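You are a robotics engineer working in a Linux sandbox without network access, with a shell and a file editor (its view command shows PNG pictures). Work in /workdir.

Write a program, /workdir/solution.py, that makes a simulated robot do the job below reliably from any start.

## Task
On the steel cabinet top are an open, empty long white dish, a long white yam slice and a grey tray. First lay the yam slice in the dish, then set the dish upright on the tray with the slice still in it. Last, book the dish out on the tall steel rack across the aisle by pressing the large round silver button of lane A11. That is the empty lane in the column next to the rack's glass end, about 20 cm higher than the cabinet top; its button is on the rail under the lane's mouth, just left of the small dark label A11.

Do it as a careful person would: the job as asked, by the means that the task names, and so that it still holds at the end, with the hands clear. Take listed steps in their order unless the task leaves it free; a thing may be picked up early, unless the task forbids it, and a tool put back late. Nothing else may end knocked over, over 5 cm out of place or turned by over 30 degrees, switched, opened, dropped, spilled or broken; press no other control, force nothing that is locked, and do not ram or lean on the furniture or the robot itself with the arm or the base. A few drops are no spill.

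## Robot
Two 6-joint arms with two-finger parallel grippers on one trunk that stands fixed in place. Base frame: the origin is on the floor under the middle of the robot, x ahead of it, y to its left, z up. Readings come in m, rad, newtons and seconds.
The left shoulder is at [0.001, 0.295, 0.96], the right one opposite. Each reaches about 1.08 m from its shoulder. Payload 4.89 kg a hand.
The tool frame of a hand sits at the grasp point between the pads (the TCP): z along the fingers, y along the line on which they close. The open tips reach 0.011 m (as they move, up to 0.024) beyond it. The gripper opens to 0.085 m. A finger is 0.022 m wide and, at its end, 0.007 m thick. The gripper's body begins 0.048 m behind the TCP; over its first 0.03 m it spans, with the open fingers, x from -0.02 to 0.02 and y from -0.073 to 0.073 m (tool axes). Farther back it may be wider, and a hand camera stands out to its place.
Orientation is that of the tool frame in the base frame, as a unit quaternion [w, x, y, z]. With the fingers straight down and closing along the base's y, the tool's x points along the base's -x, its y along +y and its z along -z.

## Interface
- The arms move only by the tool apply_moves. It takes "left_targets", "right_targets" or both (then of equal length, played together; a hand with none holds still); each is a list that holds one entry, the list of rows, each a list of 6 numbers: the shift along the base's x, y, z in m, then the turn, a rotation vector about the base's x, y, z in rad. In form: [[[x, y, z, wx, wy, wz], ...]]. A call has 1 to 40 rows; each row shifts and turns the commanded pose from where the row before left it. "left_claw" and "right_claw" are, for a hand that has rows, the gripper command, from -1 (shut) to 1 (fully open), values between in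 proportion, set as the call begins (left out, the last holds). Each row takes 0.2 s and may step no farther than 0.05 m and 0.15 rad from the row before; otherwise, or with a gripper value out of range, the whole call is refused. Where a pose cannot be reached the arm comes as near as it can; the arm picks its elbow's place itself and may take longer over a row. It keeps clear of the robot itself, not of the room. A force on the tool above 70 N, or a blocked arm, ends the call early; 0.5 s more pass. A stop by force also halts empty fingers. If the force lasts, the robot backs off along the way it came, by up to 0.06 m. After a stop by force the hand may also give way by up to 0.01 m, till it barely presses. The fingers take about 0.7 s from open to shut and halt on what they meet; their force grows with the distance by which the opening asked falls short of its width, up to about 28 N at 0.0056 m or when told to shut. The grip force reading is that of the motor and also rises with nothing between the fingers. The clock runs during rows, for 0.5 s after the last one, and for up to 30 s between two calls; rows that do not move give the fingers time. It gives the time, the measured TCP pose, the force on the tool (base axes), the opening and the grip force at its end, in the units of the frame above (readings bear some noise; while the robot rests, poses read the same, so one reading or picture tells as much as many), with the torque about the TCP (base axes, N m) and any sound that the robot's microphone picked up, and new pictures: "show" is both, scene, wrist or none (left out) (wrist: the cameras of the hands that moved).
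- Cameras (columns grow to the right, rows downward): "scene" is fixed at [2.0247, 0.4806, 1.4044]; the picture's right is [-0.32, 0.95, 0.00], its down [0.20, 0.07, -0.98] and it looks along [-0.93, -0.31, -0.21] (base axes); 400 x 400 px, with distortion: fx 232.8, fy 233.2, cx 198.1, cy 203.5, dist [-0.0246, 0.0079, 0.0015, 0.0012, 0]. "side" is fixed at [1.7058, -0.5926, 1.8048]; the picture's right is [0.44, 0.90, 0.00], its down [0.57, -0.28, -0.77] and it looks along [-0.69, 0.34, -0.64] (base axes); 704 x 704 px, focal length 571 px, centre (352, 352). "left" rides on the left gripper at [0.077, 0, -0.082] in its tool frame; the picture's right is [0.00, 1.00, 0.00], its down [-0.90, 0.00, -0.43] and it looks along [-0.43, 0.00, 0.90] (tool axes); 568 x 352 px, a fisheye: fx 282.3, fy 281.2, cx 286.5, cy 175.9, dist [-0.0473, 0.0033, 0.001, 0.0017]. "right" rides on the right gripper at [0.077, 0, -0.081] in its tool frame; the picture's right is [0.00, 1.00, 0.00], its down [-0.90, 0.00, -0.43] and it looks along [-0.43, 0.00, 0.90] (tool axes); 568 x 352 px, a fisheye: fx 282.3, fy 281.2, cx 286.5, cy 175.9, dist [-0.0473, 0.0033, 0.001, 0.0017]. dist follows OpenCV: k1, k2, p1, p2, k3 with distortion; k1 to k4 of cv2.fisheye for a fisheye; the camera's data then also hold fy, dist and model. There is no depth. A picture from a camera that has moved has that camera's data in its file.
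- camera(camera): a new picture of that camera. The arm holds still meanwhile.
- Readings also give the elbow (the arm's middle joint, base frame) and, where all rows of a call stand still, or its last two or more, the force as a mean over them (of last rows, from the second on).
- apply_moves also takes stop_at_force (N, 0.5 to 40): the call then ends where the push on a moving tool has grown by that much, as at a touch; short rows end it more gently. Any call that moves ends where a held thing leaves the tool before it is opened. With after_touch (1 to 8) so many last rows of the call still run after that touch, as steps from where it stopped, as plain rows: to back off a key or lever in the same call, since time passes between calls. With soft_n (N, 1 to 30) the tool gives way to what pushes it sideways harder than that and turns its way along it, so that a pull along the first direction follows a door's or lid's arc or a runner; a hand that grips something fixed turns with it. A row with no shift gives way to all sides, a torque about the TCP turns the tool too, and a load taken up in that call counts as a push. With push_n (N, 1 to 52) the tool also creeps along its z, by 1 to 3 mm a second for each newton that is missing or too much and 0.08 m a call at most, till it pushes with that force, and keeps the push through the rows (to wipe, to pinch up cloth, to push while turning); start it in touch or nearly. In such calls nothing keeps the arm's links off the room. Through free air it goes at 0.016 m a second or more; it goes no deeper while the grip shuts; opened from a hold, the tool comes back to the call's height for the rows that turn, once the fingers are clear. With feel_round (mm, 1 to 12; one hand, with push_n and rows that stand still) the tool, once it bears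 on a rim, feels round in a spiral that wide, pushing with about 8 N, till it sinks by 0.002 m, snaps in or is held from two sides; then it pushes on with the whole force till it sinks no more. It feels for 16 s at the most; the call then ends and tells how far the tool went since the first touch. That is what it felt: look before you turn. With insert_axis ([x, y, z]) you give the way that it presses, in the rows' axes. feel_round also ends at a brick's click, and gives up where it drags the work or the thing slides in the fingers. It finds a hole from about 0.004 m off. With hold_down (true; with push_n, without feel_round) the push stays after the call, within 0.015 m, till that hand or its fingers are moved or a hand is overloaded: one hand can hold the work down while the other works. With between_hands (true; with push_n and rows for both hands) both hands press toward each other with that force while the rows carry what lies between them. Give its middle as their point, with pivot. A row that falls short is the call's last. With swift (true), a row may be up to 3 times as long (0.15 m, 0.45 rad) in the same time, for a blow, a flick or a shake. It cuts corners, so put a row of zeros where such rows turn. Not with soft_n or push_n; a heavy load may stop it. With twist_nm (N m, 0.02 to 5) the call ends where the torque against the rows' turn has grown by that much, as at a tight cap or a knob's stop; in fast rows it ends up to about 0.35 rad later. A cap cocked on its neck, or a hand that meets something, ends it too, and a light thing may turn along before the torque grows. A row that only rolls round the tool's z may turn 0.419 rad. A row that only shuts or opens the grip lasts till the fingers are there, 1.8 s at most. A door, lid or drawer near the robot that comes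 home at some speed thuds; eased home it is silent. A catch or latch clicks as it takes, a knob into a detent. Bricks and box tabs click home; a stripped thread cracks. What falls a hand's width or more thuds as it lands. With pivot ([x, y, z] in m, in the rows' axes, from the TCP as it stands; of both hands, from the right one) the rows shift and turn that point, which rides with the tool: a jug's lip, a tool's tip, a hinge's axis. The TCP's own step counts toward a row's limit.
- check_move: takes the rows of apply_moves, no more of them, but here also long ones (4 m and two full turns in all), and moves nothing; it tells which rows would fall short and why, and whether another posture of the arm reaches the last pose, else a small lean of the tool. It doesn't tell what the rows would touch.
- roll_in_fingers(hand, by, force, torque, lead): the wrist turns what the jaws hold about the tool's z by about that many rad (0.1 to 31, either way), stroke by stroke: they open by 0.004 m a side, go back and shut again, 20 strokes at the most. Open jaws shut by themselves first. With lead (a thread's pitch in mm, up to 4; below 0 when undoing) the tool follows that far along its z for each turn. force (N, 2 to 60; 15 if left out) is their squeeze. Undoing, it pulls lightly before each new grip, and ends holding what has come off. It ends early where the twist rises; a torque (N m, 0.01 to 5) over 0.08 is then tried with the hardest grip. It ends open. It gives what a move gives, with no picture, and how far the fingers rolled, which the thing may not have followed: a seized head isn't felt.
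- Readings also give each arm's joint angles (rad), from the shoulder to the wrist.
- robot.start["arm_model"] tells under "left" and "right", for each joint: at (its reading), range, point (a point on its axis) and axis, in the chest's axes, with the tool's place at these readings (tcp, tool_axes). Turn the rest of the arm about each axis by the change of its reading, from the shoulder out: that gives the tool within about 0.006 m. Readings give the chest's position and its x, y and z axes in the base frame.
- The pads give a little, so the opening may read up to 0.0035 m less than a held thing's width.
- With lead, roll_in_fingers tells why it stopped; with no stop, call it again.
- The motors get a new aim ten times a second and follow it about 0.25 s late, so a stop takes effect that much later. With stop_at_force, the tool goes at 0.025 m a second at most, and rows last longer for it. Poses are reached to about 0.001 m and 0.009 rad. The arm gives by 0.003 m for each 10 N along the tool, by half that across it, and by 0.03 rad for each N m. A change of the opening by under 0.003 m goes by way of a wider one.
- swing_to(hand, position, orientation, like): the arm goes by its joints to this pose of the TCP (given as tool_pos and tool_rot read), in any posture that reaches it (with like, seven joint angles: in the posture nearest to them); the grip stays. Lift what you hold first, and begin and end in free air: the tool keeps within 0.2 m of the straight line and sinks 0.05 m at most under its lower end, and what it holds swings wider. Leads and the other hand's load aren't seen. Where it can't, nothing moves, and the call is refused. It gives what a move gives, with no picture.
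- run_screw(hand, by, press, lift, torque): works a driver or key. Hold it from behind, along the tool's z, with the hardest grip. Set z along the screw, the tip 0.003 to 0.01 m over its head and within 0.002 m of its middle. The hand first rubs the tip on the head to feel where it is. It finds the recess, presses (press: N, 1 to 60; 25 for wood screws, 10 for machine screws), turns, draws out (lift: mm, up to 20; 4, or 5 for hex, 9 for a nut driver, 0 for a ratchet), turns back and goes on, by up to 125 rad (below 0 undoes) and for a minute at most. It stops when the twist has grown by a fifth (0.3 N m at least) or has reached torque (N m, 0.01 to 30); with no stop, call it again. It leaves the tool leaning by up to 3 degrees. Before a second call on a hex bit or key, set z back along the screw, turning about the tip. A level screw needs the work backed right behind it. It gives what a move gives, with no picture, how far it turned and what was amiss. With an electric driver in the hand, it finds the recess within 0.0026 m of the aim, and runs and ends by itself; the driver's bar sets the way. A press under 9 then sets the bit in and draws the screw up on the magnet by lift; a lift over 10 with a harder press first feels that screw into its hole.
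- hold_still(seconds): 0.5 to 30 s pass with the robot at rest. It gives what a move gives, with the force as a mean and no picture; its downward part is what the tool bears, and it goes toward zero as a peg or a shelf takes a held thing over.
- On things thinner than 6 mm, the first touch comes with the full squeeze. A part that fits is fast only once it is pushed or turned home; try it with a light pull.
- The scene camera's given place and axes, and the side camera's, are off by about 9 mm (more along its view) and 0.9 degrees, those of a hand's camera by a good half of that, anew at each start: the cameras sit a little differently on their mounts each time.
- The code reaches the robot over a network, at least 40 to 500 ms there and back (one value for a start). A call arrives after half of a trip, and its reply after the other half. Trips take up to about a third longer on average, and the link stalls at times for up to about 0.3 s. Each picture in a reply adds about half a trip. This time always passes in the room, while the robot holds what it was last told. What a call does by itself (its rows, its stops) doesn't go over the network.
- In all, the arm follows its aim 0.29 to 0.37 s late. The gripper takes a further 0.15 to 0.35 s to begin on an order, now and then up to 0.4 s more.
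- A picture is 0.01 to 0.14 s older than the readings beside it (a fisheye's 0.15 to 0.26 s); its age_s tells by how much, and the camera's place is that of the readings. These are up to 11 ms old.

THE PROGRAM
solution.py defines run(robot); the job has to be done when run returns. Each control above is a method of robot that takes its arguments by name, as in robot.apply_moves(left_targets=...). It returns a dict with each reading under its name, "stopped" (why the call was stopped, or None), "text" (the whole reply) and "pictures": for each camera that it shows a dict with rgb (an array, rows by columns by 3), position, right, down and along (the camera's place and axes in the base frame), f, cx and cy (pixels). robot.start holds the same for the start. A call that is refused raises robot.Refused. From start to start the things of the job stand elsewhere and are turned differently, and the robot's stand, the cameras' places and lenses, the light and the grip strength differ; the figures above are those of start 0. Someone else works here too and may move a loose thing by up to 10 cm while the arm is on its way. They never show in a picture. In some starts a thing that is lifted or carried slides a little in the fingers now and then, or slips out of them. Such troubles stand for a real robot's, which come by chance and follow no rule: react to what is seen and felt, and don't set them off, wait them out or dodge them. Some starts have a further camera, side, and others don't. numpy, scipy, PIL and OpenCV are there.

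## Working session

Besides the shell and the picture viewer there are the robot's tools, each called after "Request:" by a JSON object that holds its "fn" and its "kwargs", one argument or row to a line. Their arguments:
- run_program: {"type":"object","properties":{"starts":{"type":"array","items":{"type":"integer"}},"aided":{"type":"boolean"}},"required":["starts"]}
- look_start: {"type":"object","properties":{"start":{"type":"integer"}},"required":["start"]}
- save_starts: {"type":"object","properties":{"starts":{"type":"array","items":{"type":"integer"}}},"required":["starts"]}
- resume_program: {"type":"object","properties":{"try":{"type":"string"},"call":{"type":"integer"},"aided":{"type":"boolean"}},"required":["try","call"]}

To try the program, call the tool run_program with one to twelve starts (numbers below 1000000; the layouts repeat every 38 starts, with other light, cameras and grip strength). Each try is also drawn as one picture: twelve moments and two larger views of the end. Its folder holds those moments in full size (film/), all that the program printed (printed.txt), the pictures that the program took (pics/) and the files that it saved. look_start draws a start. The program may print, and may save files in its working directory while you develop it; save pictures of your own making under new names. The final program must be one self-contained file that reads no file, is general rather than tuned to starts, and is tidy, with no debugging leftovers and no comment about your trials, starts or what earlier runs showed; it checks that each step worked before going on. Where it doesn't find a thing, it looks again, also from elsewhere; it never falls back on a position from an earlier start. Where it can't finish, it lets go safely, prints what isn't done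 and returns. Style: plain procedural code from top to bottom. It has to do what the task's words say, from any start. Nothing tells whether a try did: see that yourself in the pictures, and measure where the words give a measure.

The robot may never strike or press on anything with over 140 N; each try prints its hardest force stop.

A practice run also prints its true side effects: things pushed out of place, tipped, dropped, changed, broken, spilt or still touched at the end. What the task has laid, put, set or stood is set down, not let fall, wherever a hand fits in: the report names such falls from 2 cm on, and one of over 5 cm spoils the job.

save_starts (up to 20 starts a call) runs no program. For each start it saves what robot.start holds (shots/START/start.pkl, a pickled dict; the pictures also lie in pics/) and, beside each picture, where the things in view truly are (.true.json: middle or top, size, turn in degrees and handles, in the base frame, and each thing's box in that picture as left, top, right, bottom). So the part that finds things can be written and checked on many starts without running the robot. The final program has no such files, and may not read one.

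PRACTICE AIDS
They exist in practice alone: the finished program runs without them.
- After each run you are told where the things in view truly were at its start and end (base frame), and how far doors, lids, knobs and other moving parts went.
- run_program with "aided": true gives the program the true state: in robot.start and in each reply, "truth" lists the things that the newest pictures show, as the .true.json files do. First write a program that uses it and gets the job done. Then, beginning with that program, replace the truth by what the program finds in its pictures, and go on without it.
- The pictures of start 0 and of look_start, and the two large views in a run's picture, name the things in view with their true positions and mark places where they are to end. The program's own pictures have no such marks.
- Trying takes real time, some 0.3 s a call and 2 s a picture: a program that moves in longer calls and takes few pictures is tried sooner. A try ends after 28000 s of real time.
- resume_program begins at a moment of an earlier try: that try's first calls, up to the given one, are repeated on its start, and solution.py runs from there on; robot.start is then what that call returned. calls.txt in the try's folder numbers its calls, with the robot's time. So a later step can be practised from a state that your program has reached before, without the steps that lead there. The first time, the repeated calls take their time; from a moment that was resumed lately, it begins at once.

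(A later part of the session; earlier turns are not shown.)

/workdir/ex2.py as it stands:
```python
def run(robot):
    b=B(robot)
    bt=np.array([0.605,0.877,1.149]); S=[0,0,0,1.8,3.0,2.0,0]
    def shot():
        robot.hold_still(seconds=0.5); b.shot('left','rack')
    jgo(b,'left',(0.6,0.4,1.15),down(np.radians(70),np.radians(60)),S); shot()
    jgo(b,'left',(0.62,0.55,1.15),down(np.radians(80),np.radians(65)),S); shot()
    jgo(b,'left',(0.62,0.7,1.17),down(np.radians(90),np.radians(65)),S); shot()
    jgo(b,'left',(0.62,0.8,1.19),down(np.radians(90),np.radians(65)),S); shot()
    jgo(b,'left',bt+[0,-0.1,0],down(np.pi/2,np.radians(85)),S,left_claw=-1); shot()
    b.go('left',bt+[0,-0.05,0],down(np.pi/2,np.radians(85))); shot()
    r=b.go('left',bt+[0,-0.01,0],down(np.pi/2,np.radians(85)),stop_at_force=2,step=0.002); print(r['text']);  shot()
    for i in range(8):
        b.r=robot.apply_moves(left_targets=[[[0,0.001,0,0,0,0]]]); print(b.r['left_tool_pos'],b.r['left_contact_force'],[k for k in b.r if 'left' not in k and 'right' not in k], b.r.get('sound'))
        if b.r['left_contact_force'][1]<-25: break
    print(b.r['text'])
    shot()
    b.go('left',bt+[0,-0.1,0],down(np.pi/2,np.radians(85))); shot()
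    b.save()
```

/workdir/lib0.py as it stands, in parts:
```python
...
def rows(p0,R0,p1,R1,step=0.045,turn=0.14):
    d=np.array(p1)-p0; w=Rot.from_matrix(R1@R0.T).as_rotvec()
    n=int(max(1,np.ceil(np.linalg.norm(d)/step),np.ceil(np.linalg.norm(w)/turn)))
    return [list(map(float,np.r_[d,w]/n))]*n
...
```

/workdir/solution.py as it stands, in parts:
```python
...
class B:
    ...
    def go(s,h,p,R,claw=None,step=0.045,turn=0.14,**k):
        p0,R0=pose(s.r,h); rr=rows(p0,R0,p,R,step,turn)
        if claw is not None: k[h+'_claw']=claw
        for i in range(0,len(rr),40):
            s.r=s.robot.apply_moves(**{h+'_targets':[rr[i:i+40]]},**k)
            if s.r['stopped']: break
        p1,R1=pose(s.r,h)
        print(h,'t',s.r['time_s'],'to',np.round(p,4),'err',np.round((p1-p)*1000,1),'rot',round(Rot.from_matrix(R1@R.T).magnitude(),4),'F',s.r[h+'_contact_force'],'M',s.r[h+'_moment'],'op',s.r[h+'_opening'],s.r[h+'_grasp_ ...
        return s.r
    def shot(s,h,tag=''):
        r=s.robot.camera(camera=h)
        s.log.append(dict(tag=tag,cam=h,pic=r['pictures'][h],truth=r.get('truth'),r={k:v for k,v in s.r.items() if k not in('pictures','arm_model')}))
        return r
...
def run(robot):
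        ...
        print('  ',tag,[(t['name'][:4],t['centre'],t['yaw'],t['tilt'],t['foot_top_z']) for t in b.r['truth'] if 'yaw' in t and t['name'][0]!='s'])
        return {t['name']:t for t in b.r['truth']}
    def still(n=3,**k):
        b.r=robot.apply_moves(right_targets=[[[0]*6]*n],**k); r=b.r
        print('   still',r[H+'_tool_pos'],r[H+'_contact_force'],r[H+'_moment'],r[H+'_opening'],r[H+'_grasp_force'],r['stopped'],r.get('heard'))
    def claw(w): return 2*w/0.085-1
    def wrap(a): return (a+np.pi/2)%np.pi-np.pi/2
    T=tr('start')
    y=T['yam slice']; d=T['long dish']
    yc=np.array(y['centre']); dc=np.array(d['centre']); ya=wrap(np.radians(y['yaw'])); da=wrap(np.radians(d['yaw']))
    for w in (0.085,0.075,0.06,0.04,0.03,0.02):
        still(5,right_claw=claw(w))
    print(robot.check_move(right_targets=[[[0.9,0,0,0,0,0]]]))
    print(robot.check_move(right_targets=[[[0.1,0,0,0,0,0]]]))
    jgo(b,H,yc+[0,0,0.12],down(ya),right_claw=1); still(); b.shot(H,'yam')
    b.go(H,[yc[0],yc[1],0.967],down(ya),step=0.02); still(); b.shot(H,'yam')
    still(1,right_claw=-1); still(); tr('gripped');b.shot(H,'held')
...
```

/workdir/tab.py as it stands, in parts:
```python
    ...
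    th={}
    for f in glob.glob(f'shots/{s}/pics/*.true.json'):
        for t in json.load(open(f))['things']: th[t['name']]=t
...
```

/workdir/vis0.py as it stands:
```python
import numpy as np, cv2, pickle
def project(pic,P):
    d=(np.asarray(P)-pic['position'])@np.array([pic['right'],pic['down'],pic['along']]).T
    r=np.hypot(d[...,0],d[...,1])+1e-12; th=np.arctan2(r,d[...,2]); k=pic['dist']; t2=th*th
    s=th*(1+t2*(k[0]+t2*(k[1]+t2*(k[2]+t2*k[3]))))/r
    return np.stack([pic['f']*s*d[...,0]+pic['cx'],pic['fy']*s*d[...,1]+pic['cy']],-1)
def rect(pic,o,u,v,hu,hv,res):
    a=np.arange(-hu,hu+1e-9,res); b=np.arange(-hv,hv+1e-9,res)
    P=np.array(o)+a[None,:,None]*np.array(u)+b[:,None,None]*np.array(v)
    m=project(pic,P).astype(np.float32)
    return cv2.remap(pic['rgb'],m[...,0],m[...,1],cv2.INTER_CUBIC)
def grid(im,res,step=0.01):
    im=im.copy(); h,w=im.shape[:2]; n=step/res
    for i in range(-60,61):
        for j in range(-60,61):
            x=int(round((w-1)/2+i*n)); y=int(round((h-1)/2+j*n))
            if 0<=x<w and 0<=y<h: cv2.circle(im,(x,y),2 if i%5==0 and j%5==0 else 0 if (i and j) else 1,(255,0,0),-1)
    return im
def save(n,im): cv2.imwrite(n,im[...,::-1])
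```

View /workdir/v/a.png

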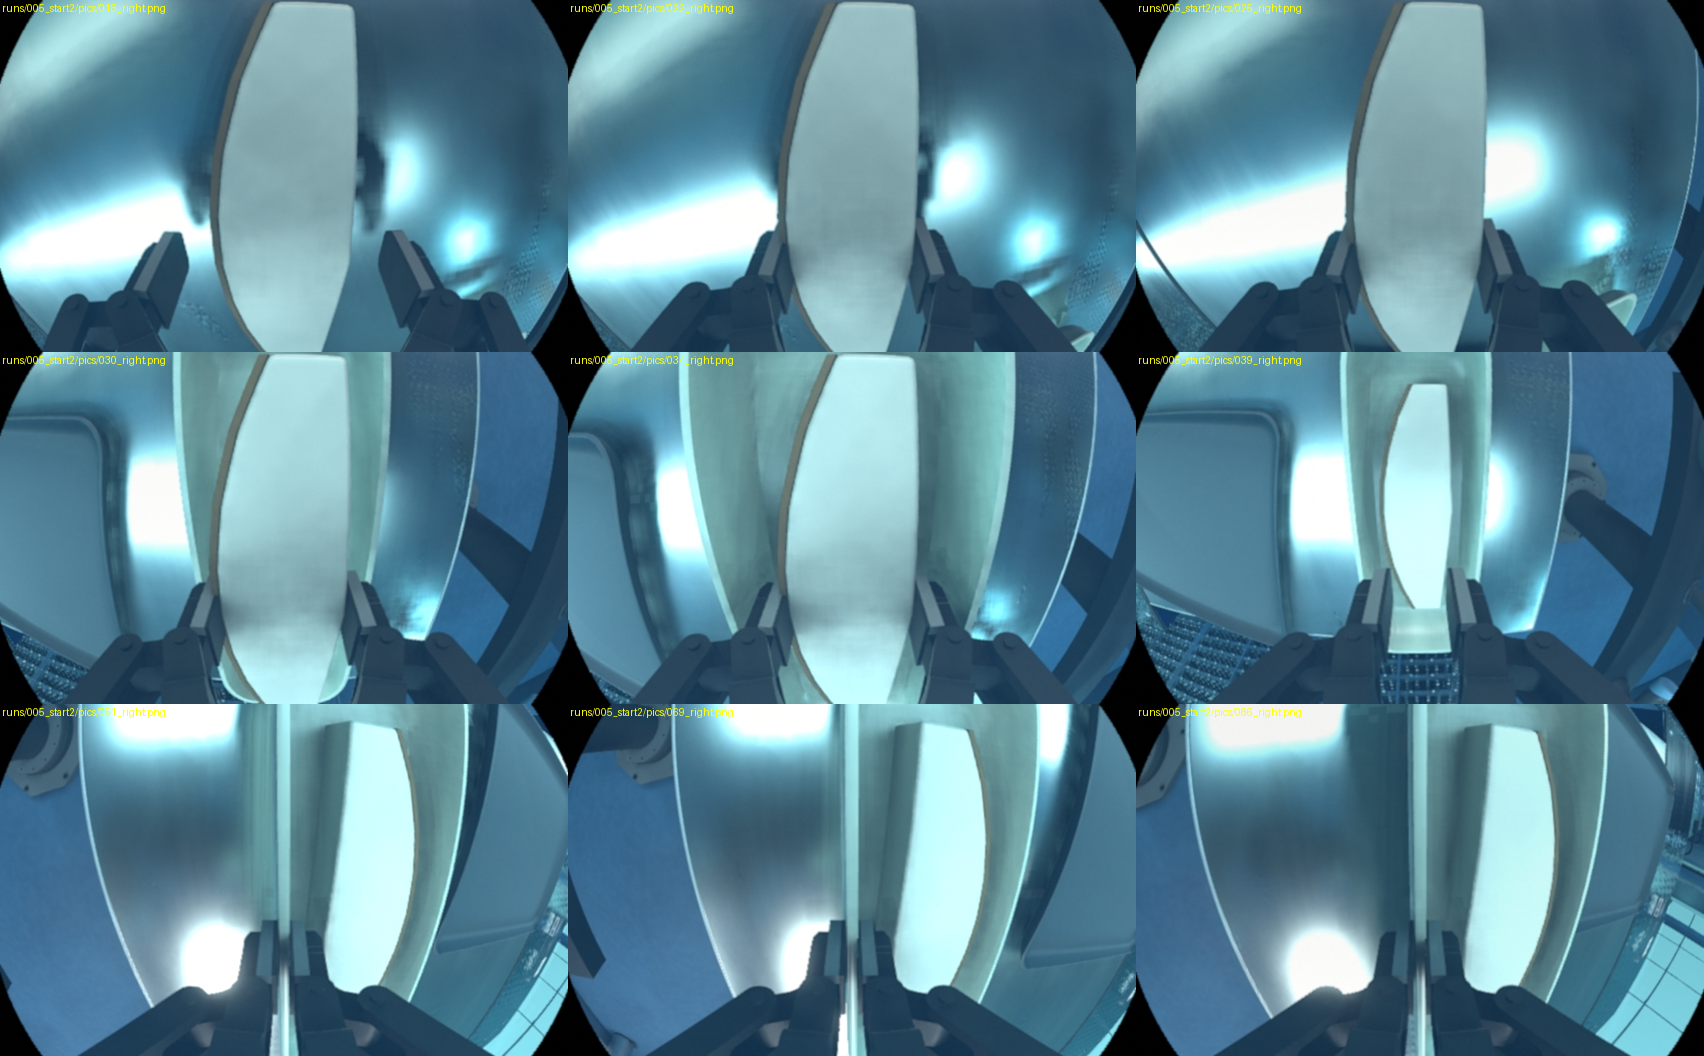

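```bash
cd /workdir; cat >> vis0.py <<'E'
from scipy.spatial.transform import Rotation as Rot
def pose(r,h):
    w,x,y,z=r[h+'_tool_rot']
    return np.array(r[h+'_tool_pos']),Rot.from_quat([x,y,z,w]).as_matrix()
E
cat > t.py <<'E'
from vis0 import *
ims=[]
for s,h in ((0,'right'),(2,'right'),(7,'left'),(36,'right'),(28,'right'),(13,'left')):
    d=pickle.load(open(f'shots/{s}/start.pkl','rb')); pic=d['pictures'][h]; p,R=pose(d,h)
    print(s,h,pic['rgb'].shape,pic['f'],pic['cx'],pic['cy'],pic['dist'],np.round(R.T@(pic['position']-p),4),np.round(R.T@pic['along'],3),d[h+'_opening'])
    k=5
    im=cv2.resize(pic['rgb'],None,fx=k,fy=k,interpolation=cv2.INTER_CUBIC)
    im=np.clip((im/255.)**0.7*300,0,255).astype(np.uint8)
    for sy in (-1,1):
        for x in (-0.011,0.011):
            for y in (0.0425,0.0495):
                for z in (0.011,-0.0265):
                    u=project(pic,p+R@[x,sy*y,z]); cv2.circle(im,(int((u[0]+.5)*k),int((u[1]+.5)*k)),3,(255,0,0) if z>0 else (255,255,0),-1)
    ims.append(np.hstack([im[205*k:315*k,130*k:215*k],im[205*k:315*k,355*k:440*k]]))
save('v/a.png',np.vstack([np.hstack(ims[i:i+2]) for i in (0,2,4)]))
E
python3 t.py
```

```text
0 right (352, 568, 3) 282.3 286.5 175.9 [-0.0473  0.0033  0.001   0.0017] [ 0.0758  0.0001 -0.0816] [-0.43   0.001  0.903] 0.085
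2 right (352, 568, 3) 282.3 286.5 175.9 [-0.0473  0.0033  0.001   0.0017] [ 0.0775  0.0004 -0.0816] [-0.431  0.     0.902] 0.0851
7 left (352, 568, 3) 282.3 286.5 175.9 [-0.0473  0.0033  0.001   0.0017] [ 0.0775  0.0005 -0.0823] [-0.43   0.     0.903] 0.0851
36 right (352, 568, 3) 282.3 286.5 175.9 [-0.0473  0.0033  0.001   0.0017] [ 0.0775 -0.0008 -0.0817] [-0.429  0.     0.903] 0.0851
28 right (352, 568, 3) 282.3 286.5 175.9 [-0.0473  0.0033  0.001   0.0017] [ 0.0762 -0.0002 -0.0814] [-0.43  -0.     0.903] 0.085
13 left (352, 568, 3) 282.3 286.5 175.9 [-0.0473  0.0033  0.001   0.0017] [ 0.0772  0.0006 -0.0824] [-0.431  0.001  0.902] 0.0852
```

View /workdir/v/a.png

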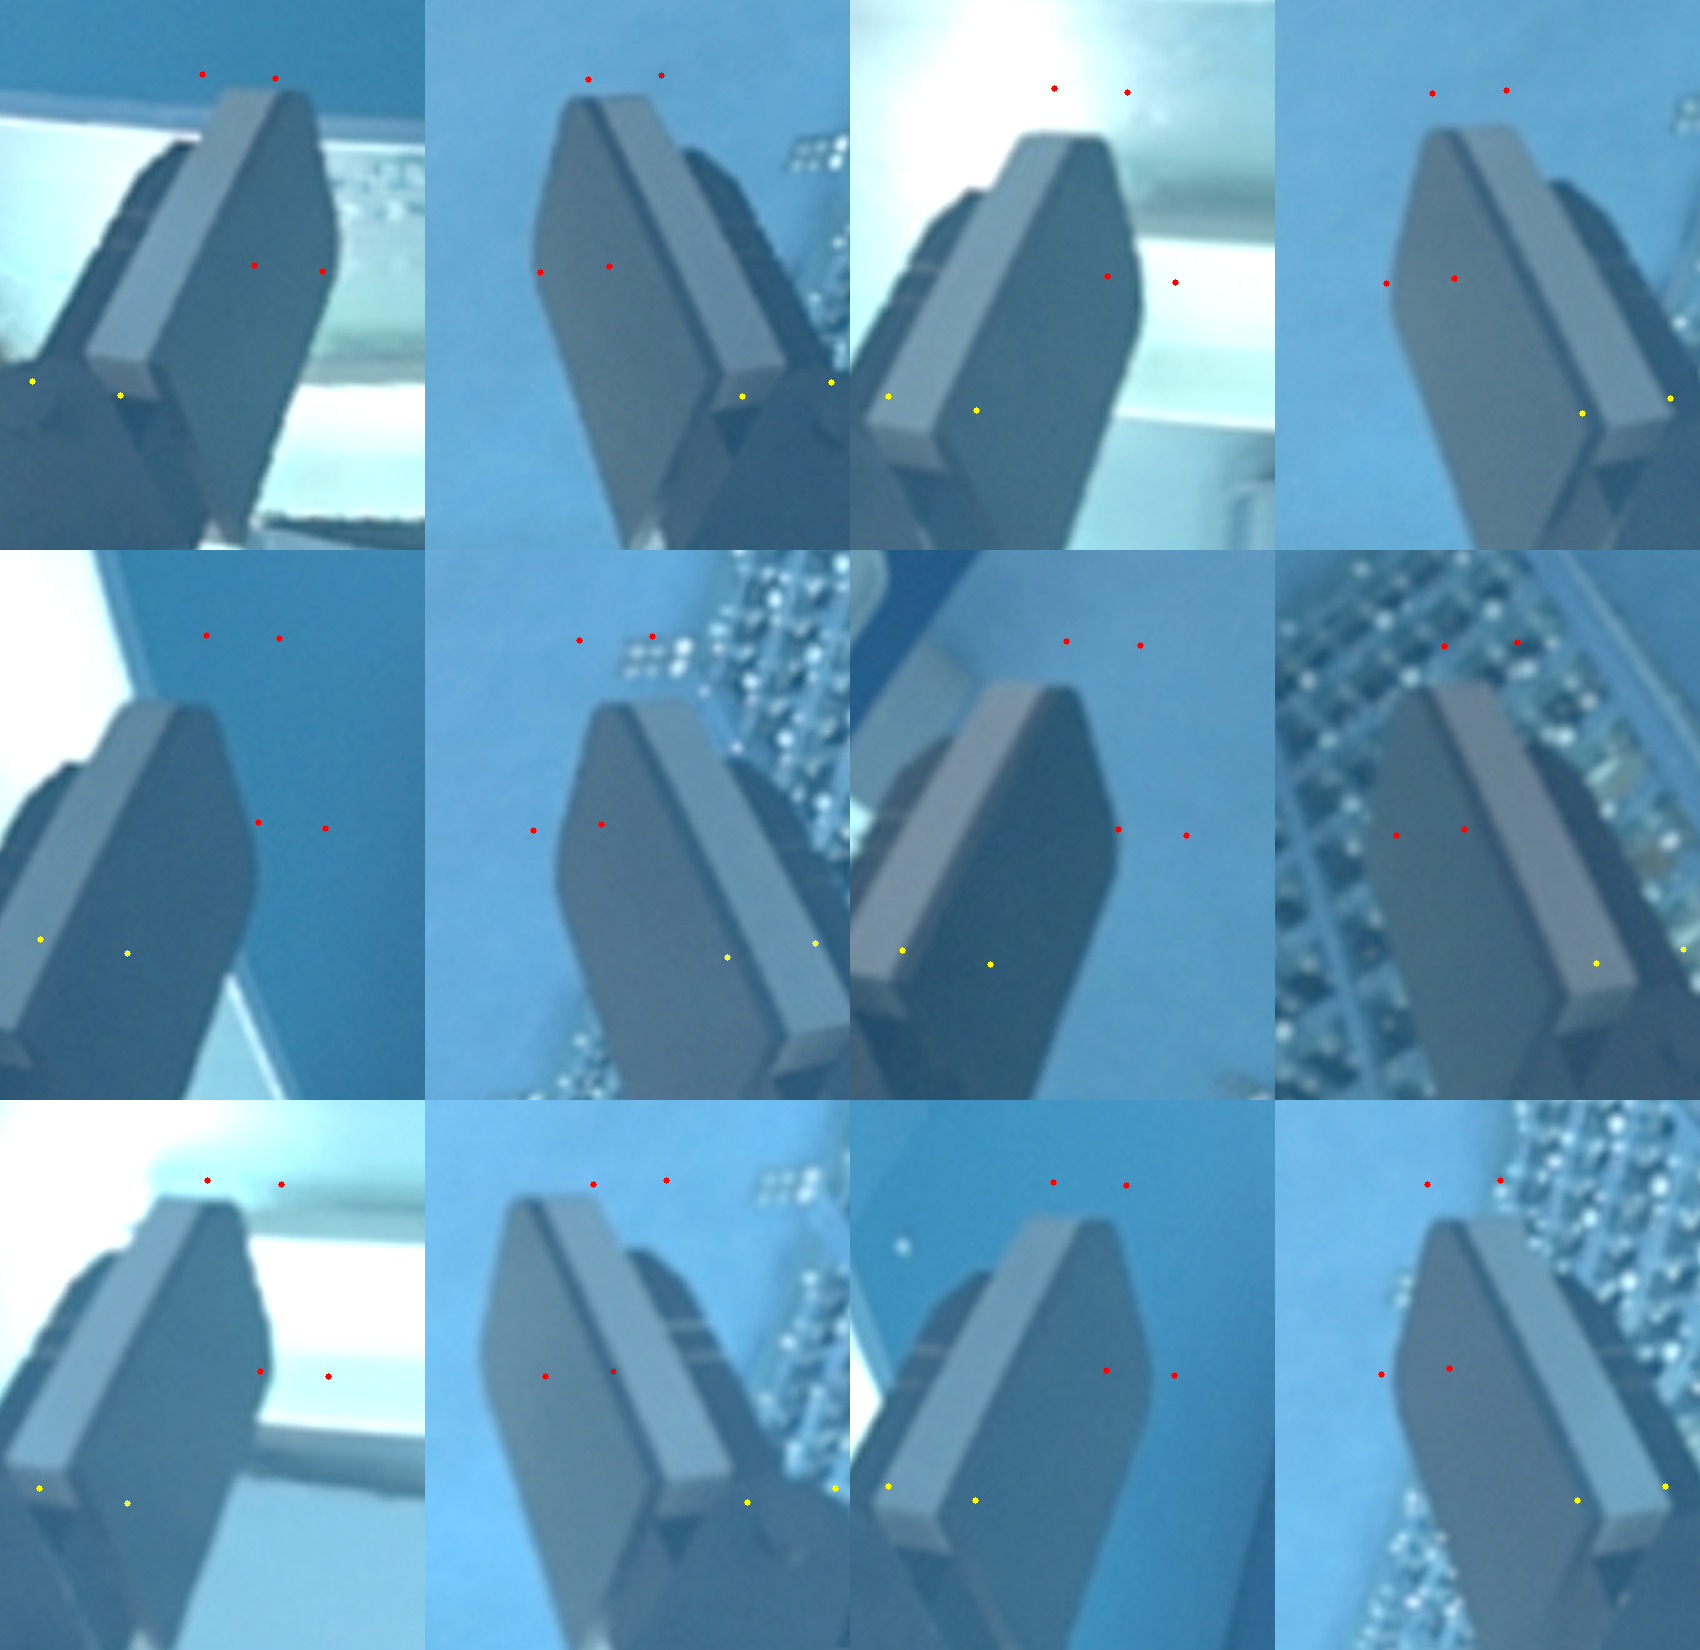

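```bash
cd /workdir; cat > t.py <<'E'
from vis0 import *
L=pickle.load(open('runs/004_start0/log.pkl','rb'))
r=0.00025
A=[grid(rect(L[i]['pic'],[0.625,0.888,1.149],[1,0,0],[0,0,-1],0.11,0.025,r),r) for i in (3,4,5)]
r=0.001
Bq=rect(L[0]['pic'],[0.8,0.888,1.1],[1,0,0],[0,0,-1],0.4,0.3,r)
a=np.vstack(A); h=min(len(a),len(Bq))
save('v/a.png',np.hstack([a[:h],Bq[:h]]))
E
python3 t.py; python3 -c "
from PIL import Image
import glob
f=sorted(glob.glob('runs/005_start2/pics/*side.png'))[1]
Image.open(f).crop((100,150,400,450)).resize((600,600),Image.LANCZOS).save('v/b.png')"
```

```text
(no output)
```

View /workdir/v/a.png

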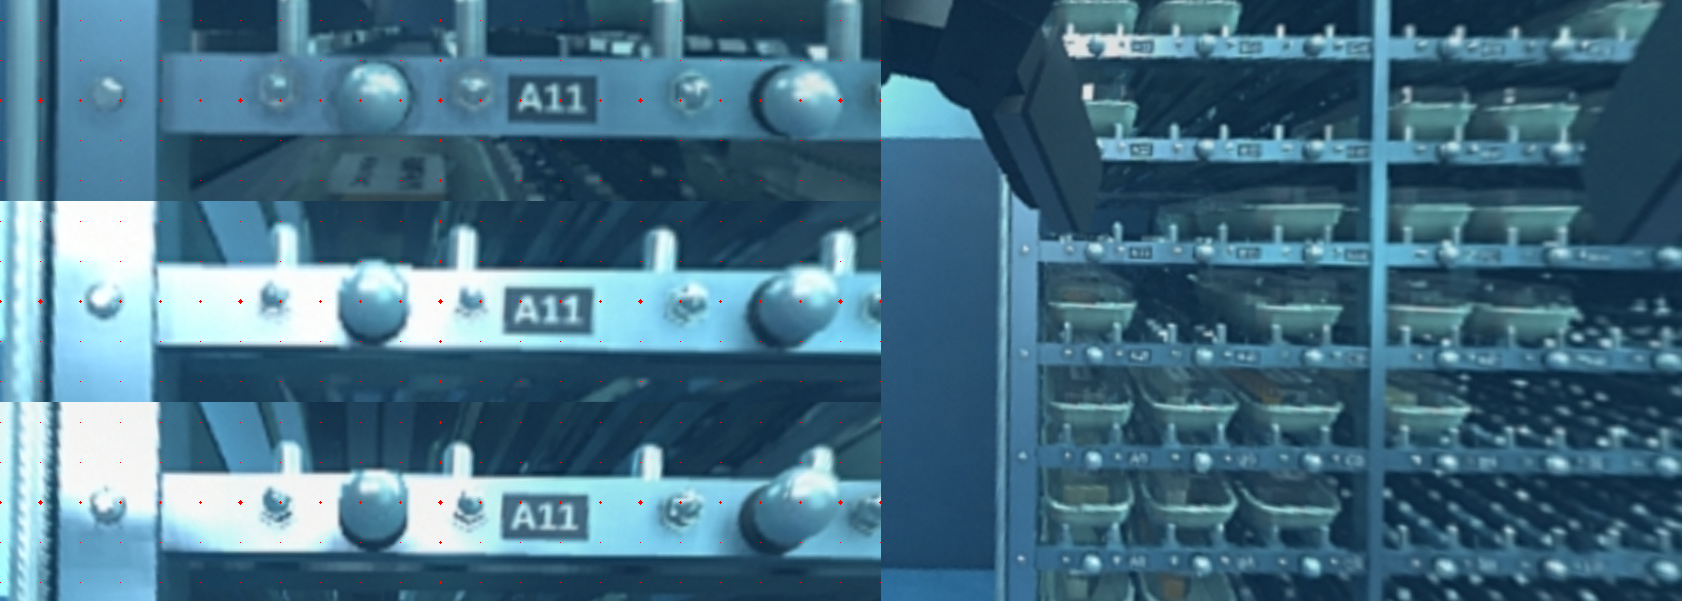

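View /workdir/v/b.png

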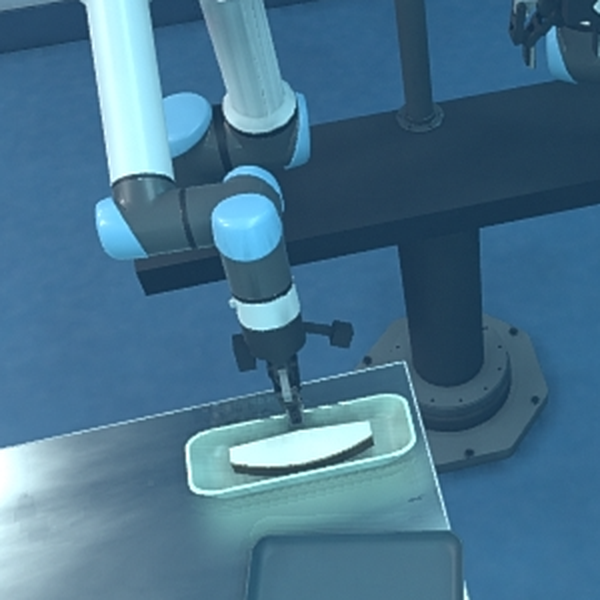

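```bash
cd /workdir; mkdir -p src; cat > src/10_base.py <<'E'
import itertools

import cv2
import numpy as np
from scipy.optimize import least_squares
from scipy.spatial.transform import Rotation

UP = np.array([0.0, 0.0, 1.0])
SHOULDER = {"left": np.array([0.06, 0.42, 0.96]), "right": np.array([0.06, -0.42, 0.96])}
UPPER_ARM, FOREARM, WRIST_OFFSET, WRIST_LINK, HAND_LENGTH = 0.425, 0.392, 0.134, 0.1, 0.242
FULL_OPENING = 0.085
TOP = 0.94


class Stuck(Exception):
    """The job cannot go on."""


def euler(yaw, pitch=0.0, roll=0.0):
    angles = np.stack(np.broadcast_arrays(yaw, pitch, roll), axis=-1)
    return Rotation.from_euler("ZYX", angles).as_matrix()


def frame(position, rotation):
    position = np.asarray(position, float)
    pose = np.zeros(np.broadcast_shapes(position.shape[:-1], rotation.shape[:-2]) + (4, 4))
    pose[..., :3, :3], pose[..., :3, 3], pose[..., 3, 3] = rotation, position, 1.0
    return pose


def shifted(pose, shift):
    return frame(pose[..., :3, 3] + shift, pose[..., :3, :3])


def pointing(yaw, pitch=0.0, roll=0.0):
    return euler(yaw, -np.asarray(pitch), roll) @ np.diag([-1.0, 1.0, -1.0])


def carried(pose, points):
    return np.asarray(points) @ pose[:3, :3].T + pose[:3, 3]


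def heading(pose):
    return np.arctan2(pose[1, 0], pose[0, 0])


def wrapped(angle):
    return (angle + np.pi) % (2 * np.pi) - np.pi


def unit(v):
    return v / (np.linalg.norm(v, axis=-1, keepdims=True) + 1e-12)


def grid(*values):
    return np.array(list(itertools.product(*values)), float).T


def arm_angles(hand, poses):
    side = 1.0 if hand == "right" else -1.0
    along = poses[..., :3, 2]
    wrist = poses[..., :3, 3] - HAND_LENGTH * along - SHOULDER[hand]
    radius = np.maximum(np.hypot(wrist[..., 0], wrist[..., 1]), WRIST_OFFSET)
    bearing = np.arctan2(wrist[..., 1], wrist[..., 0]) - side * np.arcsin(WRIST_OFFSET / radius)
    ahead = np.stack([np.cos(bearing), np.sin(bearing), 0 * bearing], axis=-1)
    across = np.cross(UP, ahead)
    link = unit(np.cross(along, across))
    end = wrist - WRIST_LINK * link
    span = np.hypot(np.sum(end * ahead, axis=-1), end[..., 2])
    swing = -side * np.arcsin(np.clip(np.sum(along * across, axis=-1), -1, 1))
    spin = side * np.arctan2(np.sum(link * poses[..., :3, 1], axis=-1), -np.sum(link * poses[..., :3, 0], axis=-1))
    return span, swing, spin


def in_reach(hand, poses, spare=0.0):
    span, swing, spin = arm_angles(hand, poses)
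    return (span < UPPER_ARM + FOREARM - 0.002 - spare) & (span > 0.22) & (np.abs(swing) < 1.2) & (np.abs(spin) < 3.02 - 5 * spare)


def tool_pose(job, hand):
    w, x, y, z = job["now"][hand + "_tool_rot"]
    return frame(job["now"][hand + "_tool_pos"], Rotation.from_quat([x, y, z, w]).as_matrix())


def path_between(hand, start, goal, step=0.04, turn=0.12, pivot=np.zeros(3)):
    x, y, z, w = Rotation.from_matrix(goal[:3, :3] @ start[:3, :3].T).as_quat()
    short = wrapped(2 * np.arctan2(z, w))
    first, last = carried(start, pivot), carried(goal, pivot)
    for yaw in (short, short - np.copysign(2 * np.pi, short)):
        lean = Rotation.from_matrix(euler(-yaw) @ goal[:3, :3] @ start[:3, :3].T).as_rotvec()
        angle = abs(yaw) + np.linalg.norm(lean)
        length = np.linalg.norm(last - first) + angle * np.linalg.norm(pivot)
        count = int(np.ceil(max(length / step, angle / turn, 1)))
        share = np.arange(count + 1) / count
        if count > 2:
            share = np.r_[0, 0.3 / count, share[1:-1], 1 - 0.3 / count, 1]
        rotations = euler(share * yaw) @ Rotation.from_rotvec(np.outer(share, lean)).as_matrix() @ start[:3, :3]
        path = frame(first + np.outer(share, last - first) - rotations @ pivot, rotations)
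        spin = arm_angles(hand, path)[2]
        if in_reach(hand, path[2:]).all() and np.abs(np.diff(spin)).max() < 1.5:
            return path
    return None


def rows_of(path):
    turns = Rotation.from_matrix(path[1:, :3, :3] @ path[:-1, :3, :3].transpose(0, 2, 1)).as_rotvec()
    return np.c_[np.diff(path[:, :3, 3], axis=0), turns].tolist()


def play(job, hand, rows, opening=None, **options):
    if opening is not None:
        options[hand + "_claw"] = 2 * opening / FULL_OPENING - 1
    for first in range(0, len(rows), 40):
        job["now"] = job["robot"].apply_moves(**{hand + "_targets": [rows[first:first + 40]]}, **options)
        if job["now"]["stopped"]:
            return False
    return True


def pause(job, hand, rows=2, opening=None):
    return play(job, hand, [[0.0] * 6] * rows, opening)
E
cat > t.py <<'E'
exec(open('src/10_base.py').read())
import pickle
for f in ('003_start0','004_start0'):
  for l in pickle.load(open(f'runs/{f}/log.pkl','rb'))[:12]:
    h=l['cam']; T=tool_pose({'now':l['r']},h); s,sw,sp=arm_angles(h,T); q=l['r'][h+'_joint angles']
    print(h,np.round([np.arccos(min(1,(s*s-.425**2-.392**2)/(2*.425*.392))),sw+np.pi/2,sp],3),q[3],q[5],q[6])
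E
python3 t.py
```

```text
right [ 0.866  1.567 -0.03 ] 0.864 1.567 -0.03
right [ 0.666  1.575 -0.757] 0.665 1.574 -0.757
right [ 0.046  1.573 -0.322] 0.019 1.573 -0.321
right [ 1.057  1.569 -1.072] 1.059 1.569 -1.073
right [0.715 1.444 0.442] 0.714 1.443 0.442
right [ 0.315  1.616 -0.168] 0.309 1.616 -0.168
right [ 1.11   1.577 -0.181] 1.108 1.578 -0.182
right [1.035 1.575 1.388] 1.035 1.574 1.388
right [0.97  1.966 1.738] 0.97 1.965 1.738
right [ 0.509  1.551 -0.079] 0.508 1.55 -0.079
left [1.176 2.057 1.82 ] 1.176 2.058 1.82
left [1.304 2.943 3.056] 1.304 2.943 3.056
left [1.838 2.544 1.187] 1.838 2.541 1.187
left [1.838 2.544 1.186] 1.838 2.541 1.187
left [1.838 2.542 1.177] 1.838 2.541 1.178
left [1.624 2.483 0.642] 1.623 2.484 0.642
left [1.717 2.69  0.176] 1.719 2.688 0.175
left [1.671 2.6   0.142] 1.672 2.599 0.141
left [1.646 2.553 0.128] 1.644 2.555 0.127
left [1.638 2.555 0.141] 1.637 2.557 0.141
left [1.72  2.675 0.165] 1.719 2.677 0.166
```

```bash
cd /workdir; cat > src/aided.py <<'E'
import pickle
LOG=[]
NAMES={'slice':'yam slice','dish':'long dish','tray':'service tray'}
SLICE_HEIGHT, DISH_HEIGHT = 0.024, 0.036
WALL_LEAN=0.315
CAMERA=np.array([0.077,0,-0.082])
def tp(job,name):
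    t=job['truth'][NAMES[name]]
    return frame([t['centre'][0],t['centre'][1],t['centre'][2]-t['size'][2]/2],euler(np.radians(t['yaw'])))
def snap(job,hand,tag):
    pause(job,hand)
    r=job['robot'].camera(camera=hand)
    for t in r['truth']: job['truth'][t['name']]=t
    LOG.append(dict(tag=tag,cam=hand,pic=r['pictures'][hand],truth=r['truth'],r={k:v for k,v in job['now'].items() if k not in('pictures','arm_model')}))
    n=job['now']
    print(tag,n['time_s'],n[hand+'_tool_pos'],n[hand+'_contact_force'],n[hand+'_opening'],[(t['name'][:4],t['centre'],t['yaw'],t['tilt']) for t in r['truth'] if 'yaw' in t])
def clear(job,hand,path):
    keep=np.unique(np.linspace(0,len(path)-1,min(len(path),41)).round().astype(int))
    r=job['robot'].check_move(**{hand+'_targets':[rows_of(path[keep])]})
    if 'fall short' in r['text']: print('check:',r['text'])
    return 'fall short' not in r['text']
def go(job,hand,goals,opening=None,step=0.04,turn=0.12,pivot=np.zeros(3),**o):
    goals=np.reshape(goals,(-1,4,4))
    for goal in goals[in_reach(hand,goals)]:
        path=path_between(hand,tool_pose(job,hand),goal,step,turn,pivot)
        if path is not None and clear(job,hand,path):
            ok=play(job,hand,rows_of(path),opening,**o)
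            if not ok: print('STOP',job['now']['stopped'],job['now'].get('heard'),job['now'][hand+'_tool_pos'])
            return ok
    raise Stuck('no way')
def bearing(hand,p): return np.arctan2(p[1]-SHOULDER[hand][1],p[0]-SHOULDER[hand][0])
def look_at(job,target,distance,tag,aside=0.0):
    pitch=np.radians([0,10,20,30,40,50])
    R=pointing(bearing('right',target)+aside,pitch)
    sight=R@[-np.sin(0.25),0,np.cos(0.25)]
    goals=frame(target-distance*sight-R@CAMERA,R)
    go(job,'right',goals[in_reach('right',goals,0.01)],FULL_OPENING)
    snap(job,'right',tag)
def backed(pose,d): return shifted(pose,-d*pose[...,:3,2])
def slice_plan(job,sl,dish):
    flip,pitch,roll,end=grid([0,np.pi],np.radians([0,-10,10,-20,20,-30,30]),np.radians([0,-6,6,-12,12]),[0,np.pi])
    R=pointing(flip,pitch,roll)
    low=0.006+0.011*np.abs(np.sin(pitch))+0.035*np.abs(np.sin(roll))
    grip=frame(np.outer(low,UP)-0.02*R[:,:,2],R)
    pick=sl@grip; place=dish@frame([0,0,0.004],euler(end))@grip
    ok=np.ones(len(flip),bool)
    for p in (pick,place): ok&=in_reach('right',p,0.004)&in_reach('right',shifted(p,0.05*UP),0.002)
    ok&=grip[:,2,3]+(R@CAMERA)[:,2]>0.065
    spins=[arm_angles('right',p)[2] for p in (pick,place)]
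    cost=np.abs(pitch)+3*np.abs(roll)+0.03*(np.abs(spins[0])+np.abs(spins[1]-spins[0]))
    if not ok.any(): raise Stuck('slice out of reach')
    i=np.flatnonzero(ok)[np.argmin(cost[ok])]
    print('slice plan',np.degrees([flip[i],pitch[i],roll[i],end[i]]))
    return grip[i],frame([0,0,0.004],euler(end[i]))
def tray_spots():
    end,angle,a,b=grid([0,np.pi],np.radians([0,-10,10,-20,20,-28,28]),[0,-0.5,0.5,-1,1],[0,-0.5,0.5,-1,1])
    c,s=np.abs(np.cos(angle)),np.abs(np.sin(angle))
    sx=0.172-(0.1325*c+0.034*s+0.015); sy=0.112-(0.1325*s+0.034*c+0.015)
    x,y=a*sx,b*sy
    cost=0.5*np.abs(angle)+0.004/(0.012+sx-np.abs(x))+0.004/(0.012+sy-np.abs(y))
    return frame(np.c_[x,y,0*x+0.003],euler(end+angle)),cost
def dish_plan(job,dish,tray):
    side,flip,pitch=grid([0,np.pi],[0,np.pi],np.radians([0,-8,8,-16,16,-24,24,-32,32,-40,40]))
    wall=frame(np.zeros(3),euler(side))@frame([0,-0.0462,DISH_HEIGHT],euler(0,0,WALL_LEAN))
    R=pointing(flip,pitch)
    grip=wall@frame(-0.010*UP-0.013*R[:,:,2],R)
    pick=dish@grip
    good=in_reach('right',pick,0.004)&in_reach('right',backed(pick,0.06),0.002)&in_reach('right',shifted(pick,0.04*UP),0.002)&((grip@np.r_[CAMERA,1])[:,2]>0.072)
    spots,spot_cost=tray_spots()
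    place=(tray@spots)[None]@grip[:,None]
    ok=good[:,None]&in_reach('right',place,0.002)&in_reach('right',shifted(place,0.04*UP),0.0)&in_reach('right',backed(place,0.05),0.0)
    span,_,spin=arm_angles('right',place); spin0=arm_angles('right',pick)[2]
    cost=spot_cost[None]+(0.8*np.abs(pitch)+0.03*np.abs(spin0))[:,None]+0.04*np.abs(spin-spin0[:,None])+8*np.maximum(0,span-0.78)
    if not ok.any(): raise Stuck('tray out of reach')
    i,j=np.unravel_index(np.argmin(np.where(ok,cost,np.inf)),cost.shape)
    print('dish plan',np.degrees([side[i],flip[i],pitch[i],heading(spots[j])]),spots[j][:3,3],span[i,j],spin0[i],spin[i,j])
    return grip[i],spots[j]
def table(job):
    H='right'
    for az,rad,z,pitch in ((-55,0.45,1.33,15),(-25,0.45,1.33,15),(8,0.45,1.33,15),(-8,0.65,1.25,15),(-40,0.65,1.25,15)):
        a=np.radians(az)
        go(job,H,frame([0.06+rad*np.cos(a),-0.42+rad*np.sin(a),z],pointing(a,np.radians(pitch))))
        snap(job,H,'survey')
    look_at(job,tp(job,'slice')[:3,3],0.3,'look slice')
    for attempt in range(3):
        grip,spot=slice_plan(job,tp(job,'slice'),tp(job,'dish'))
        go(job,H,shifted(tp(job,'slice')@grip,0.05*UP),FULL_OPENING); snap(job,H,'hover slice')
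        go(job,H,shifted(tp(job,'slice')@grip,0.035*UP))
        go(job,H,tp(job,'slice')@grip,step=0.01,stop_at_force=8); snap(job,H,'around slice')
        pause(job,H,1,0.0); pause(job,H,2)
        if not 0.044<job['now']['right_opening']<0.055: print('MISSED'); go(job,H,shifted(tool_pose(job,H),0.05*UP),FULL_OPENING); look_at(job,tp(job,'slice')[:3,3],0.3,'look slice'); continue
        ok=go(job,H,shifted(tool_pose(job,H),0.047*UP),step=0.015); snap(job,H,'lifted slice')
        ok=ok and go(job,H,shifted(tp(job,'dish')@spot@grip,0.043*UP),step=0.025); snap(job,H,'over dish')
        ok=ok and go(job,H,shifted(tp(job,'dish')@spot@grip,0.03*UP),step=0.025)
        if not ok:
            go(job,H,shifted(tool_pose(job,H),0.04*UP),FULL_OPENING); look_at(job,tp(job,'slice')[:3,3],0.3,'dropped slice'); continue
        go(job,H,shifted(tp(job,'dish')@spot@grip,-0.006*UP),step=0.003,stop_at_force=4); snap(job,H,'slice down')
        pause(job,H,5,0.056)
        go(job,H,shifted(tool_pose(job,H),0.05*UP),step=0.015); snap(job,H,'slice released')
        break
    look_at(job,tp(job,'tray')[:3,3],0.4,'look tray')
    for attempt in range(3):
        look_at(job,tp(job,'dish')[:3,3],0.32,'look dish')
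        grip,spot=dish_plan(job,tp(job,'dish'),tp(job,'tray'))
        go(job,H,backed(tp(job,'dish')@grip,0.06),0.015); snap(job,H,'hover dish')
        go(job,H,backed(tp(job,'dish')@grip,0.035))
        go(job,H,tp(job,'dish')@grip,step=0.006,stop_at_force=5); snap(job,H,'around wall')
        pause(job,H,1,0.0); pause(job,H,2)
        if not 0.002<job['now']['right_opening']<0.009: print('MISSED'); pause(job,H,4,0.015); go(job,H,backed(tool_pose(job,H),0.06)); continue
        pivot=np.linalg.inv(grip)[:3,3]
        ok=go(job,H,shifted(tool_pose(job,H),0.04*UP),step=0.01); snap(job,H,'lifted dish')
        ok=ok and go(job,H,shifted(tp(job,'tray')@spot@grip,0.037*UP),step=0.02,turn=0.1,pivot=pivot); snap(job,H,'over tray')
        ok=ok and go(job,H,shifted(tp(job,'tray')@spot@grip,0.03*UP),step=0.02)
        if not ok:
            pause(job,H,4,0.015); go(job,H,backed(tool_pose(job,H),0.05)); continue
        go(job,H,shifted(tp(job,'tray')@spot@grip,-0.006*UP),step=0.003,stop_at_force=6); snap(job,H,'dish down')
        pause(job,H,5,0.015)
        go(job,H,backed(tool_pose(job,H),0.05),step=0.01); snap(job,H,'dish released')
        break
    look_at(job,tp(job,'tray')[:3,3],0.4,'final')
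    go(job,H,frame([0.5,-0.5,1.3],pointing(0.0)))
def facing(job,target,normal,distance,tag):
    yaw,pitch,spin=grid(np.radians([0,-12,-24,-36]),np.radians([90,78,66]),np.radians([0,-45,-90,45]))
    cam=pointing(normal+yaw,pitch)@euler(spin)
    R=cam@euler(0,0.3)
    goals=frame(target-distance*cam[:,:,2]-R@CAMERA,R)
    span,swing,sp=arm_angles('left',goals)
    cost=np.abs(yaw)+np.abs(pitch-np.pi/2)+0.15*np.abs(sp)+3*np.maximum(0,swing-0.85)
    go(job,'left',goals[np.argsort(cost)]); snap(job,'left',tag); print(job['now']['left_joint angles'])
def rack(job):
    H='left'
    for z in (1.29,1.25,1.21):
        go(job,H,frame([0.45,0.25,z],pointing(np.radians(40),np.radians(45)))); snap(job,H,'rack far')
    t=job['truth'].get('lane a eleven button')
    if t is None:
        go(job,H,frame([0.5,0.45,1.25],pointing(np.radians(60),np.radians(45)))); snap(job,H,'rack extra')
        t=job['truth'].get('lane a eleven button')
    b=np.array(t['handles'][0]); n=unit(np.array(t['axis'])); a=np.arctan2(n[1],n[0]); right=np.cross(n,UP)
    facing(job,b+0.08*right,a,0.40,'rack mid')
    facing(job,b+0.03*right,a,0.24,'rack near')
    yaw,pitch,spin=grid(np.radians([0,-8,-16]),np.radians([90,82,74]),np.radians([0,-45,-90,45]))
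    R=pointing(a+yaw,pitch)@euler(spin)
    press=frame(b-0.024*R[:,:,2],R)
    span,swing,sp=arm_angles('left',press)
    cost=np.abs(yaw)+np.abs(pitch-np.pi/2)+0.1*np.abs(sp)+3*np.maximum(0,swing-1.0)
    ok=in_reach(H,shifted(press,0.012*n))
    go(job,H,shifted(press[ok][np.argsort(cost[ok])],-0.05*n)); snap(job,H,'rack close'); print(job['now']['left_joint angles'])
    R=tool_pose(job,H)[:3,:3]; press=frame(b-0.024*R[:,2],R)
    go(job,H,shifted(press,-0.012*n),0.0,step=0.01); snap(job,H,'rack closest')
    rows=[[*(0.0015*n),0,0,0]]*16+[[*(-0.005*n),0,0,0]]*3
    play(job,H,rows,stop_at_force=8,after_touch=3); print(job['now']['stopped'],job['now'].get('heard'),job['now']['left_tool_pos'],job['now']['left_contact_force'])
    go(job,H,shifted(tool_pose(job,H),-0.06*n))
def run(robot):
    job={'robot':robot,'now':robot.start,'truth':{t['name']:t for t in robot.start['truth']}}
    for h in ('left','right'):
        LOG.append(dict(tag='start',cam=h,pic=robot.start['pictures'][h],truth=robot.start['truth'],r={k:v for k,v in job['now'].items() if k not in('pictures','arm_model')}))
    print([(t['name'][:4],t['centre'],t['yaw'],t['tilt']) for t in robot.start['truth'] if 'yaw' in t])
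    for f in (table,rack):
        try: f(job)
        except Exception as e:
            import traceback; traceback.print_exc(); print('FAILED',repr(e))
    pickle.dump(LOG,open('log.pkl','wb'))
    print('\n'*2+'.'*2600)
E
cat src/10_base.py src/aided.py > solution.py; cat > t.py <<'E'
exec(open('solution.py').read())
import json,glob
for s in range(38):
    th={}
    for f in glob.glob(f'shots/{s}/pics/*.true.json'):
        for t in json.load(open(f))['things']: th[t['name']]=t
    job={'truth':th}; print(s,end=' ')
    try:
        import io,contextlib
        o=io.StringIO()
        with contextlib.redirect_stdout(o):
            g,sp=slice_plan(job,tp(job,'slice'),tp(job,'dish'))
            a=path_between('right',shifted(tp(job,'slice')@g,0.047*UP),shifted(tp(job,'dish')@sp@g,0.043*UP))
            g,sp=dish_plan(job,tp(job,'dish'),tp(job,'tray'))
            b=path_between('right',shifted(tp(job,'dish')@g,0.04*UP),shifted(tp(job,'tray')@sp@g,0.037*UP),pivot=np.linalg.inv(g)[:3,3])
        print(o.getvalue().replace('\n',' '),a is not None,b is not None)
    except Stuck as e: print(e)
E
sed -i '1i import numpy as np; np.set_printoptions(precision=3,suppress=True)' t.py; python3 t.py | sed 's/\([0-9]\.[0-9][0-9][0-9]\)[0-9]*/\1/g; s/  */ /g'
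```

```text
0 slice plan [ 0. 0. 0. 180.] dish plan [ 0. 180. -32. 0.] [-0.012 0. 0.003] 0.786 -1.566 -2.971 True True
1 slice plan [180. 0. 0. 0.] dish plan [180. 180. 0. 180.] [0. 0. 0.003] 0.784 -1.499 -1.791 True True
2 slice plan [0. 0. 0. 0.] dish plan [ 0. 180. -16. 0.] [ 0. -0.032 0.003] 0.780 -1.485 -2.997 True True
3 slice plan [0. 0. 0. 0.] dish plan [180. 0. 0. 0.] [0. 0. 0.003] 0.731 0.579 1.382 True True
4 slice plan [0. 0. 0. 0.] dish plan [ 0. 0. -8. 180.] [-0.012 0. 0.003] 0.782 1.259 2.668 True True
5 slice plan [0. 0. 0. 0.] dish plan [0. 0. 0. 0.] [ 0. -0.032 0.003] 0.785 0.875 1.325 True True
6 slice plan [180. 0. 0. 180.] dish plan [0. 0. 0. 0.] [0. 0. 0.003] 0.641 0.692 1.530 True True
7 slice plan [ 0. 0. 0. 180.] dish plan [180. 0. 0. 180.] [0. 0. 0.003] 0.771 0.182 1.019 True True
8 slice plan [ 0. 10. 0. 180.] dish plan [ 0. 180. 24. 0.] [0. 0. 0.003] 0.774 0.263 -0.542 True True
9 slice plan [0. 0. 0. 0.] dish plan [180. 180. 0. 0.] [0. 0.032 0.003] 0.776 -0.881 -2.087 True True
10 slice plan [180. 0. 0. 180.] dish plan [180. 180. 0. 0.] [0. 0. 0.003] 0.715 -1.423 -1.845 True True
11 slice plan [ 0. 20. 0. 0.] dish plan [0. 0. 0. 0.] [0. 0. 0.003] 0.735 1.290 1.538 True True
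12 slice plan [180. 0. 0. 180.] dish plan [ 0. 180. 0. 0.] [ 0. -0.032 0.003] 0.799 -1.089 -1.745 True True
13 slice plan [ 0. 0. 0. 180.] dish plan [180. 0. 0. 180.] [0. 0. 0.003] 0.784 0.511 1.493 True True
14 slice plan [180. 0. 0. 0.] dish plan [ 0. 0. 0. 180.] [0. 0.032 0.003] 0.767 1.049 1.092 True True
15 slice plan [ 0. 0. 6. 180.] dish plan [180. 180. 0. 0.] [0. 0.032 0.003] 0.758 -0.794 -1.741 True True
16 slice plan [180. 0. 0. 0.] dish plan [ 0. 180. 0. 180.] [0. 0.032 0.003] 0.782 -0.212 -1.964 True True
17 slice plan [0. 0. 0. 0.] dish plan [180. 0. -32. 0.] [-0.012 0. 0.003] 0.782 1.399 2.944 True True
18 slice plan [180. 0. 0. 180.] dish plan [ 0. 0. 8. 180.] [0. 0. 0.003] 0.785 1.582 0.059 True True
19 slice plan [180. 0. 0. 0.] dish plan [180. 0. 0. 180.] [ 0. -0.032 0.003] 0.772 1.236 0.662 True True
20 slice plan [180. 0. 0. 180.] dish plan [ 0. 180. 0. 0.] [ 0. -0.063 0.003] 0.790 -0.797 -1.631 True True
21 slice plan [0. 0. 0. 0.] dish plan [180. 0. 0. 0.] [0. 0.032 0.003] 0.774 1.016 1.023 True True
22 slice plan [180. 0. 0. 180.] dish plan [180. 180. 0. 180.] [0. 0. 0.003] 0.694 -1.081 -1.589 True True
23 slice plan [ 0. 0. 0. 180.] dish plan [180. 0. 0. 180.] [0. 0. 0.003] 0.757 1.476 1.241 True True
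24 slice plan [180. 0. 0. 180.] dish plan [180. 0. -40. 0.] [-0.012 0. 0.003] 0.788 0.898 2.830 True True
25 slice plan [ 0. 0. 0. 180.] dish plan [180. 180. -24. 180.] [ 0. -0.032 0.003] 0.783 -1.538 -2.653 True True
26 slice plan [ 0. 0. 0. 180.] dish plan [0. 0. 0. 0.] [0. 0. 0.003] 0.724 1.163 1.331 True True
27 slice plan [180. 0. 0. 180.] dish plan [ 0. 180. -8. 180.] [0.012 0.032 0.003] 0.778 -1.461 -2.808 True True
28 slice plan [180. 0. 0. 0.] dish plan [ 0. 180. 0. 180.] [0. 0. 0.003] 0.671 -1.432 -1.449 True True
29 slice plan [ 0. 10. 0. 180.] dish plan [180. 0. 24. 0.] [0.012 0. 0.003] 0.784 -0.730 0.096 True True
30 slice plan [ 0. 0. 0. 180.] dish plan [180. 180. 0. 180.] [ 0. -0.032 0.003] 0.784 -1.459 -1.353 True True
31 slice plan [ 0. 0. 0. 180.] dish plan [0. 0. 0. 0.] [0. 0. 0.003] 0.731 0.755 1.730 True True
32 slice plan [0. 0. 0. 0.] dish plan [0. 0. 0. 0.] [0. 0. 0.003] 0.745 1.321 1.536 True True
33 slice plan [ 0. 0. 0. 180.] dish plan [180. 180. 0. 0.] [0. 0.032 0.003] 0.783 -1.565 -1.514 True True
34 slice plan [180. 0. 0. 0.] dish plan [180. 180. 0. 180.] [0. 0. 0.003] 0.767 -1.475 -2.246 True True
35 slice plan [180. 0. 0. 180.] dish plan [0. 0. 0. 0.] [ 0. -0.032 0.003] 0.782 -0.217 0.903 True True
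36 slice plan [0. 0. 0. 0.] dish plan [0. 0. 0. 0.] [0. 0. 0.003] 0.472 0.960 1.227 True True
37 slice plan [0. 0. 0. 0.] dish plan [180. 0. 0. 0.] [0. 0. 0.003] 0.765 0.829 1.487 True True
```

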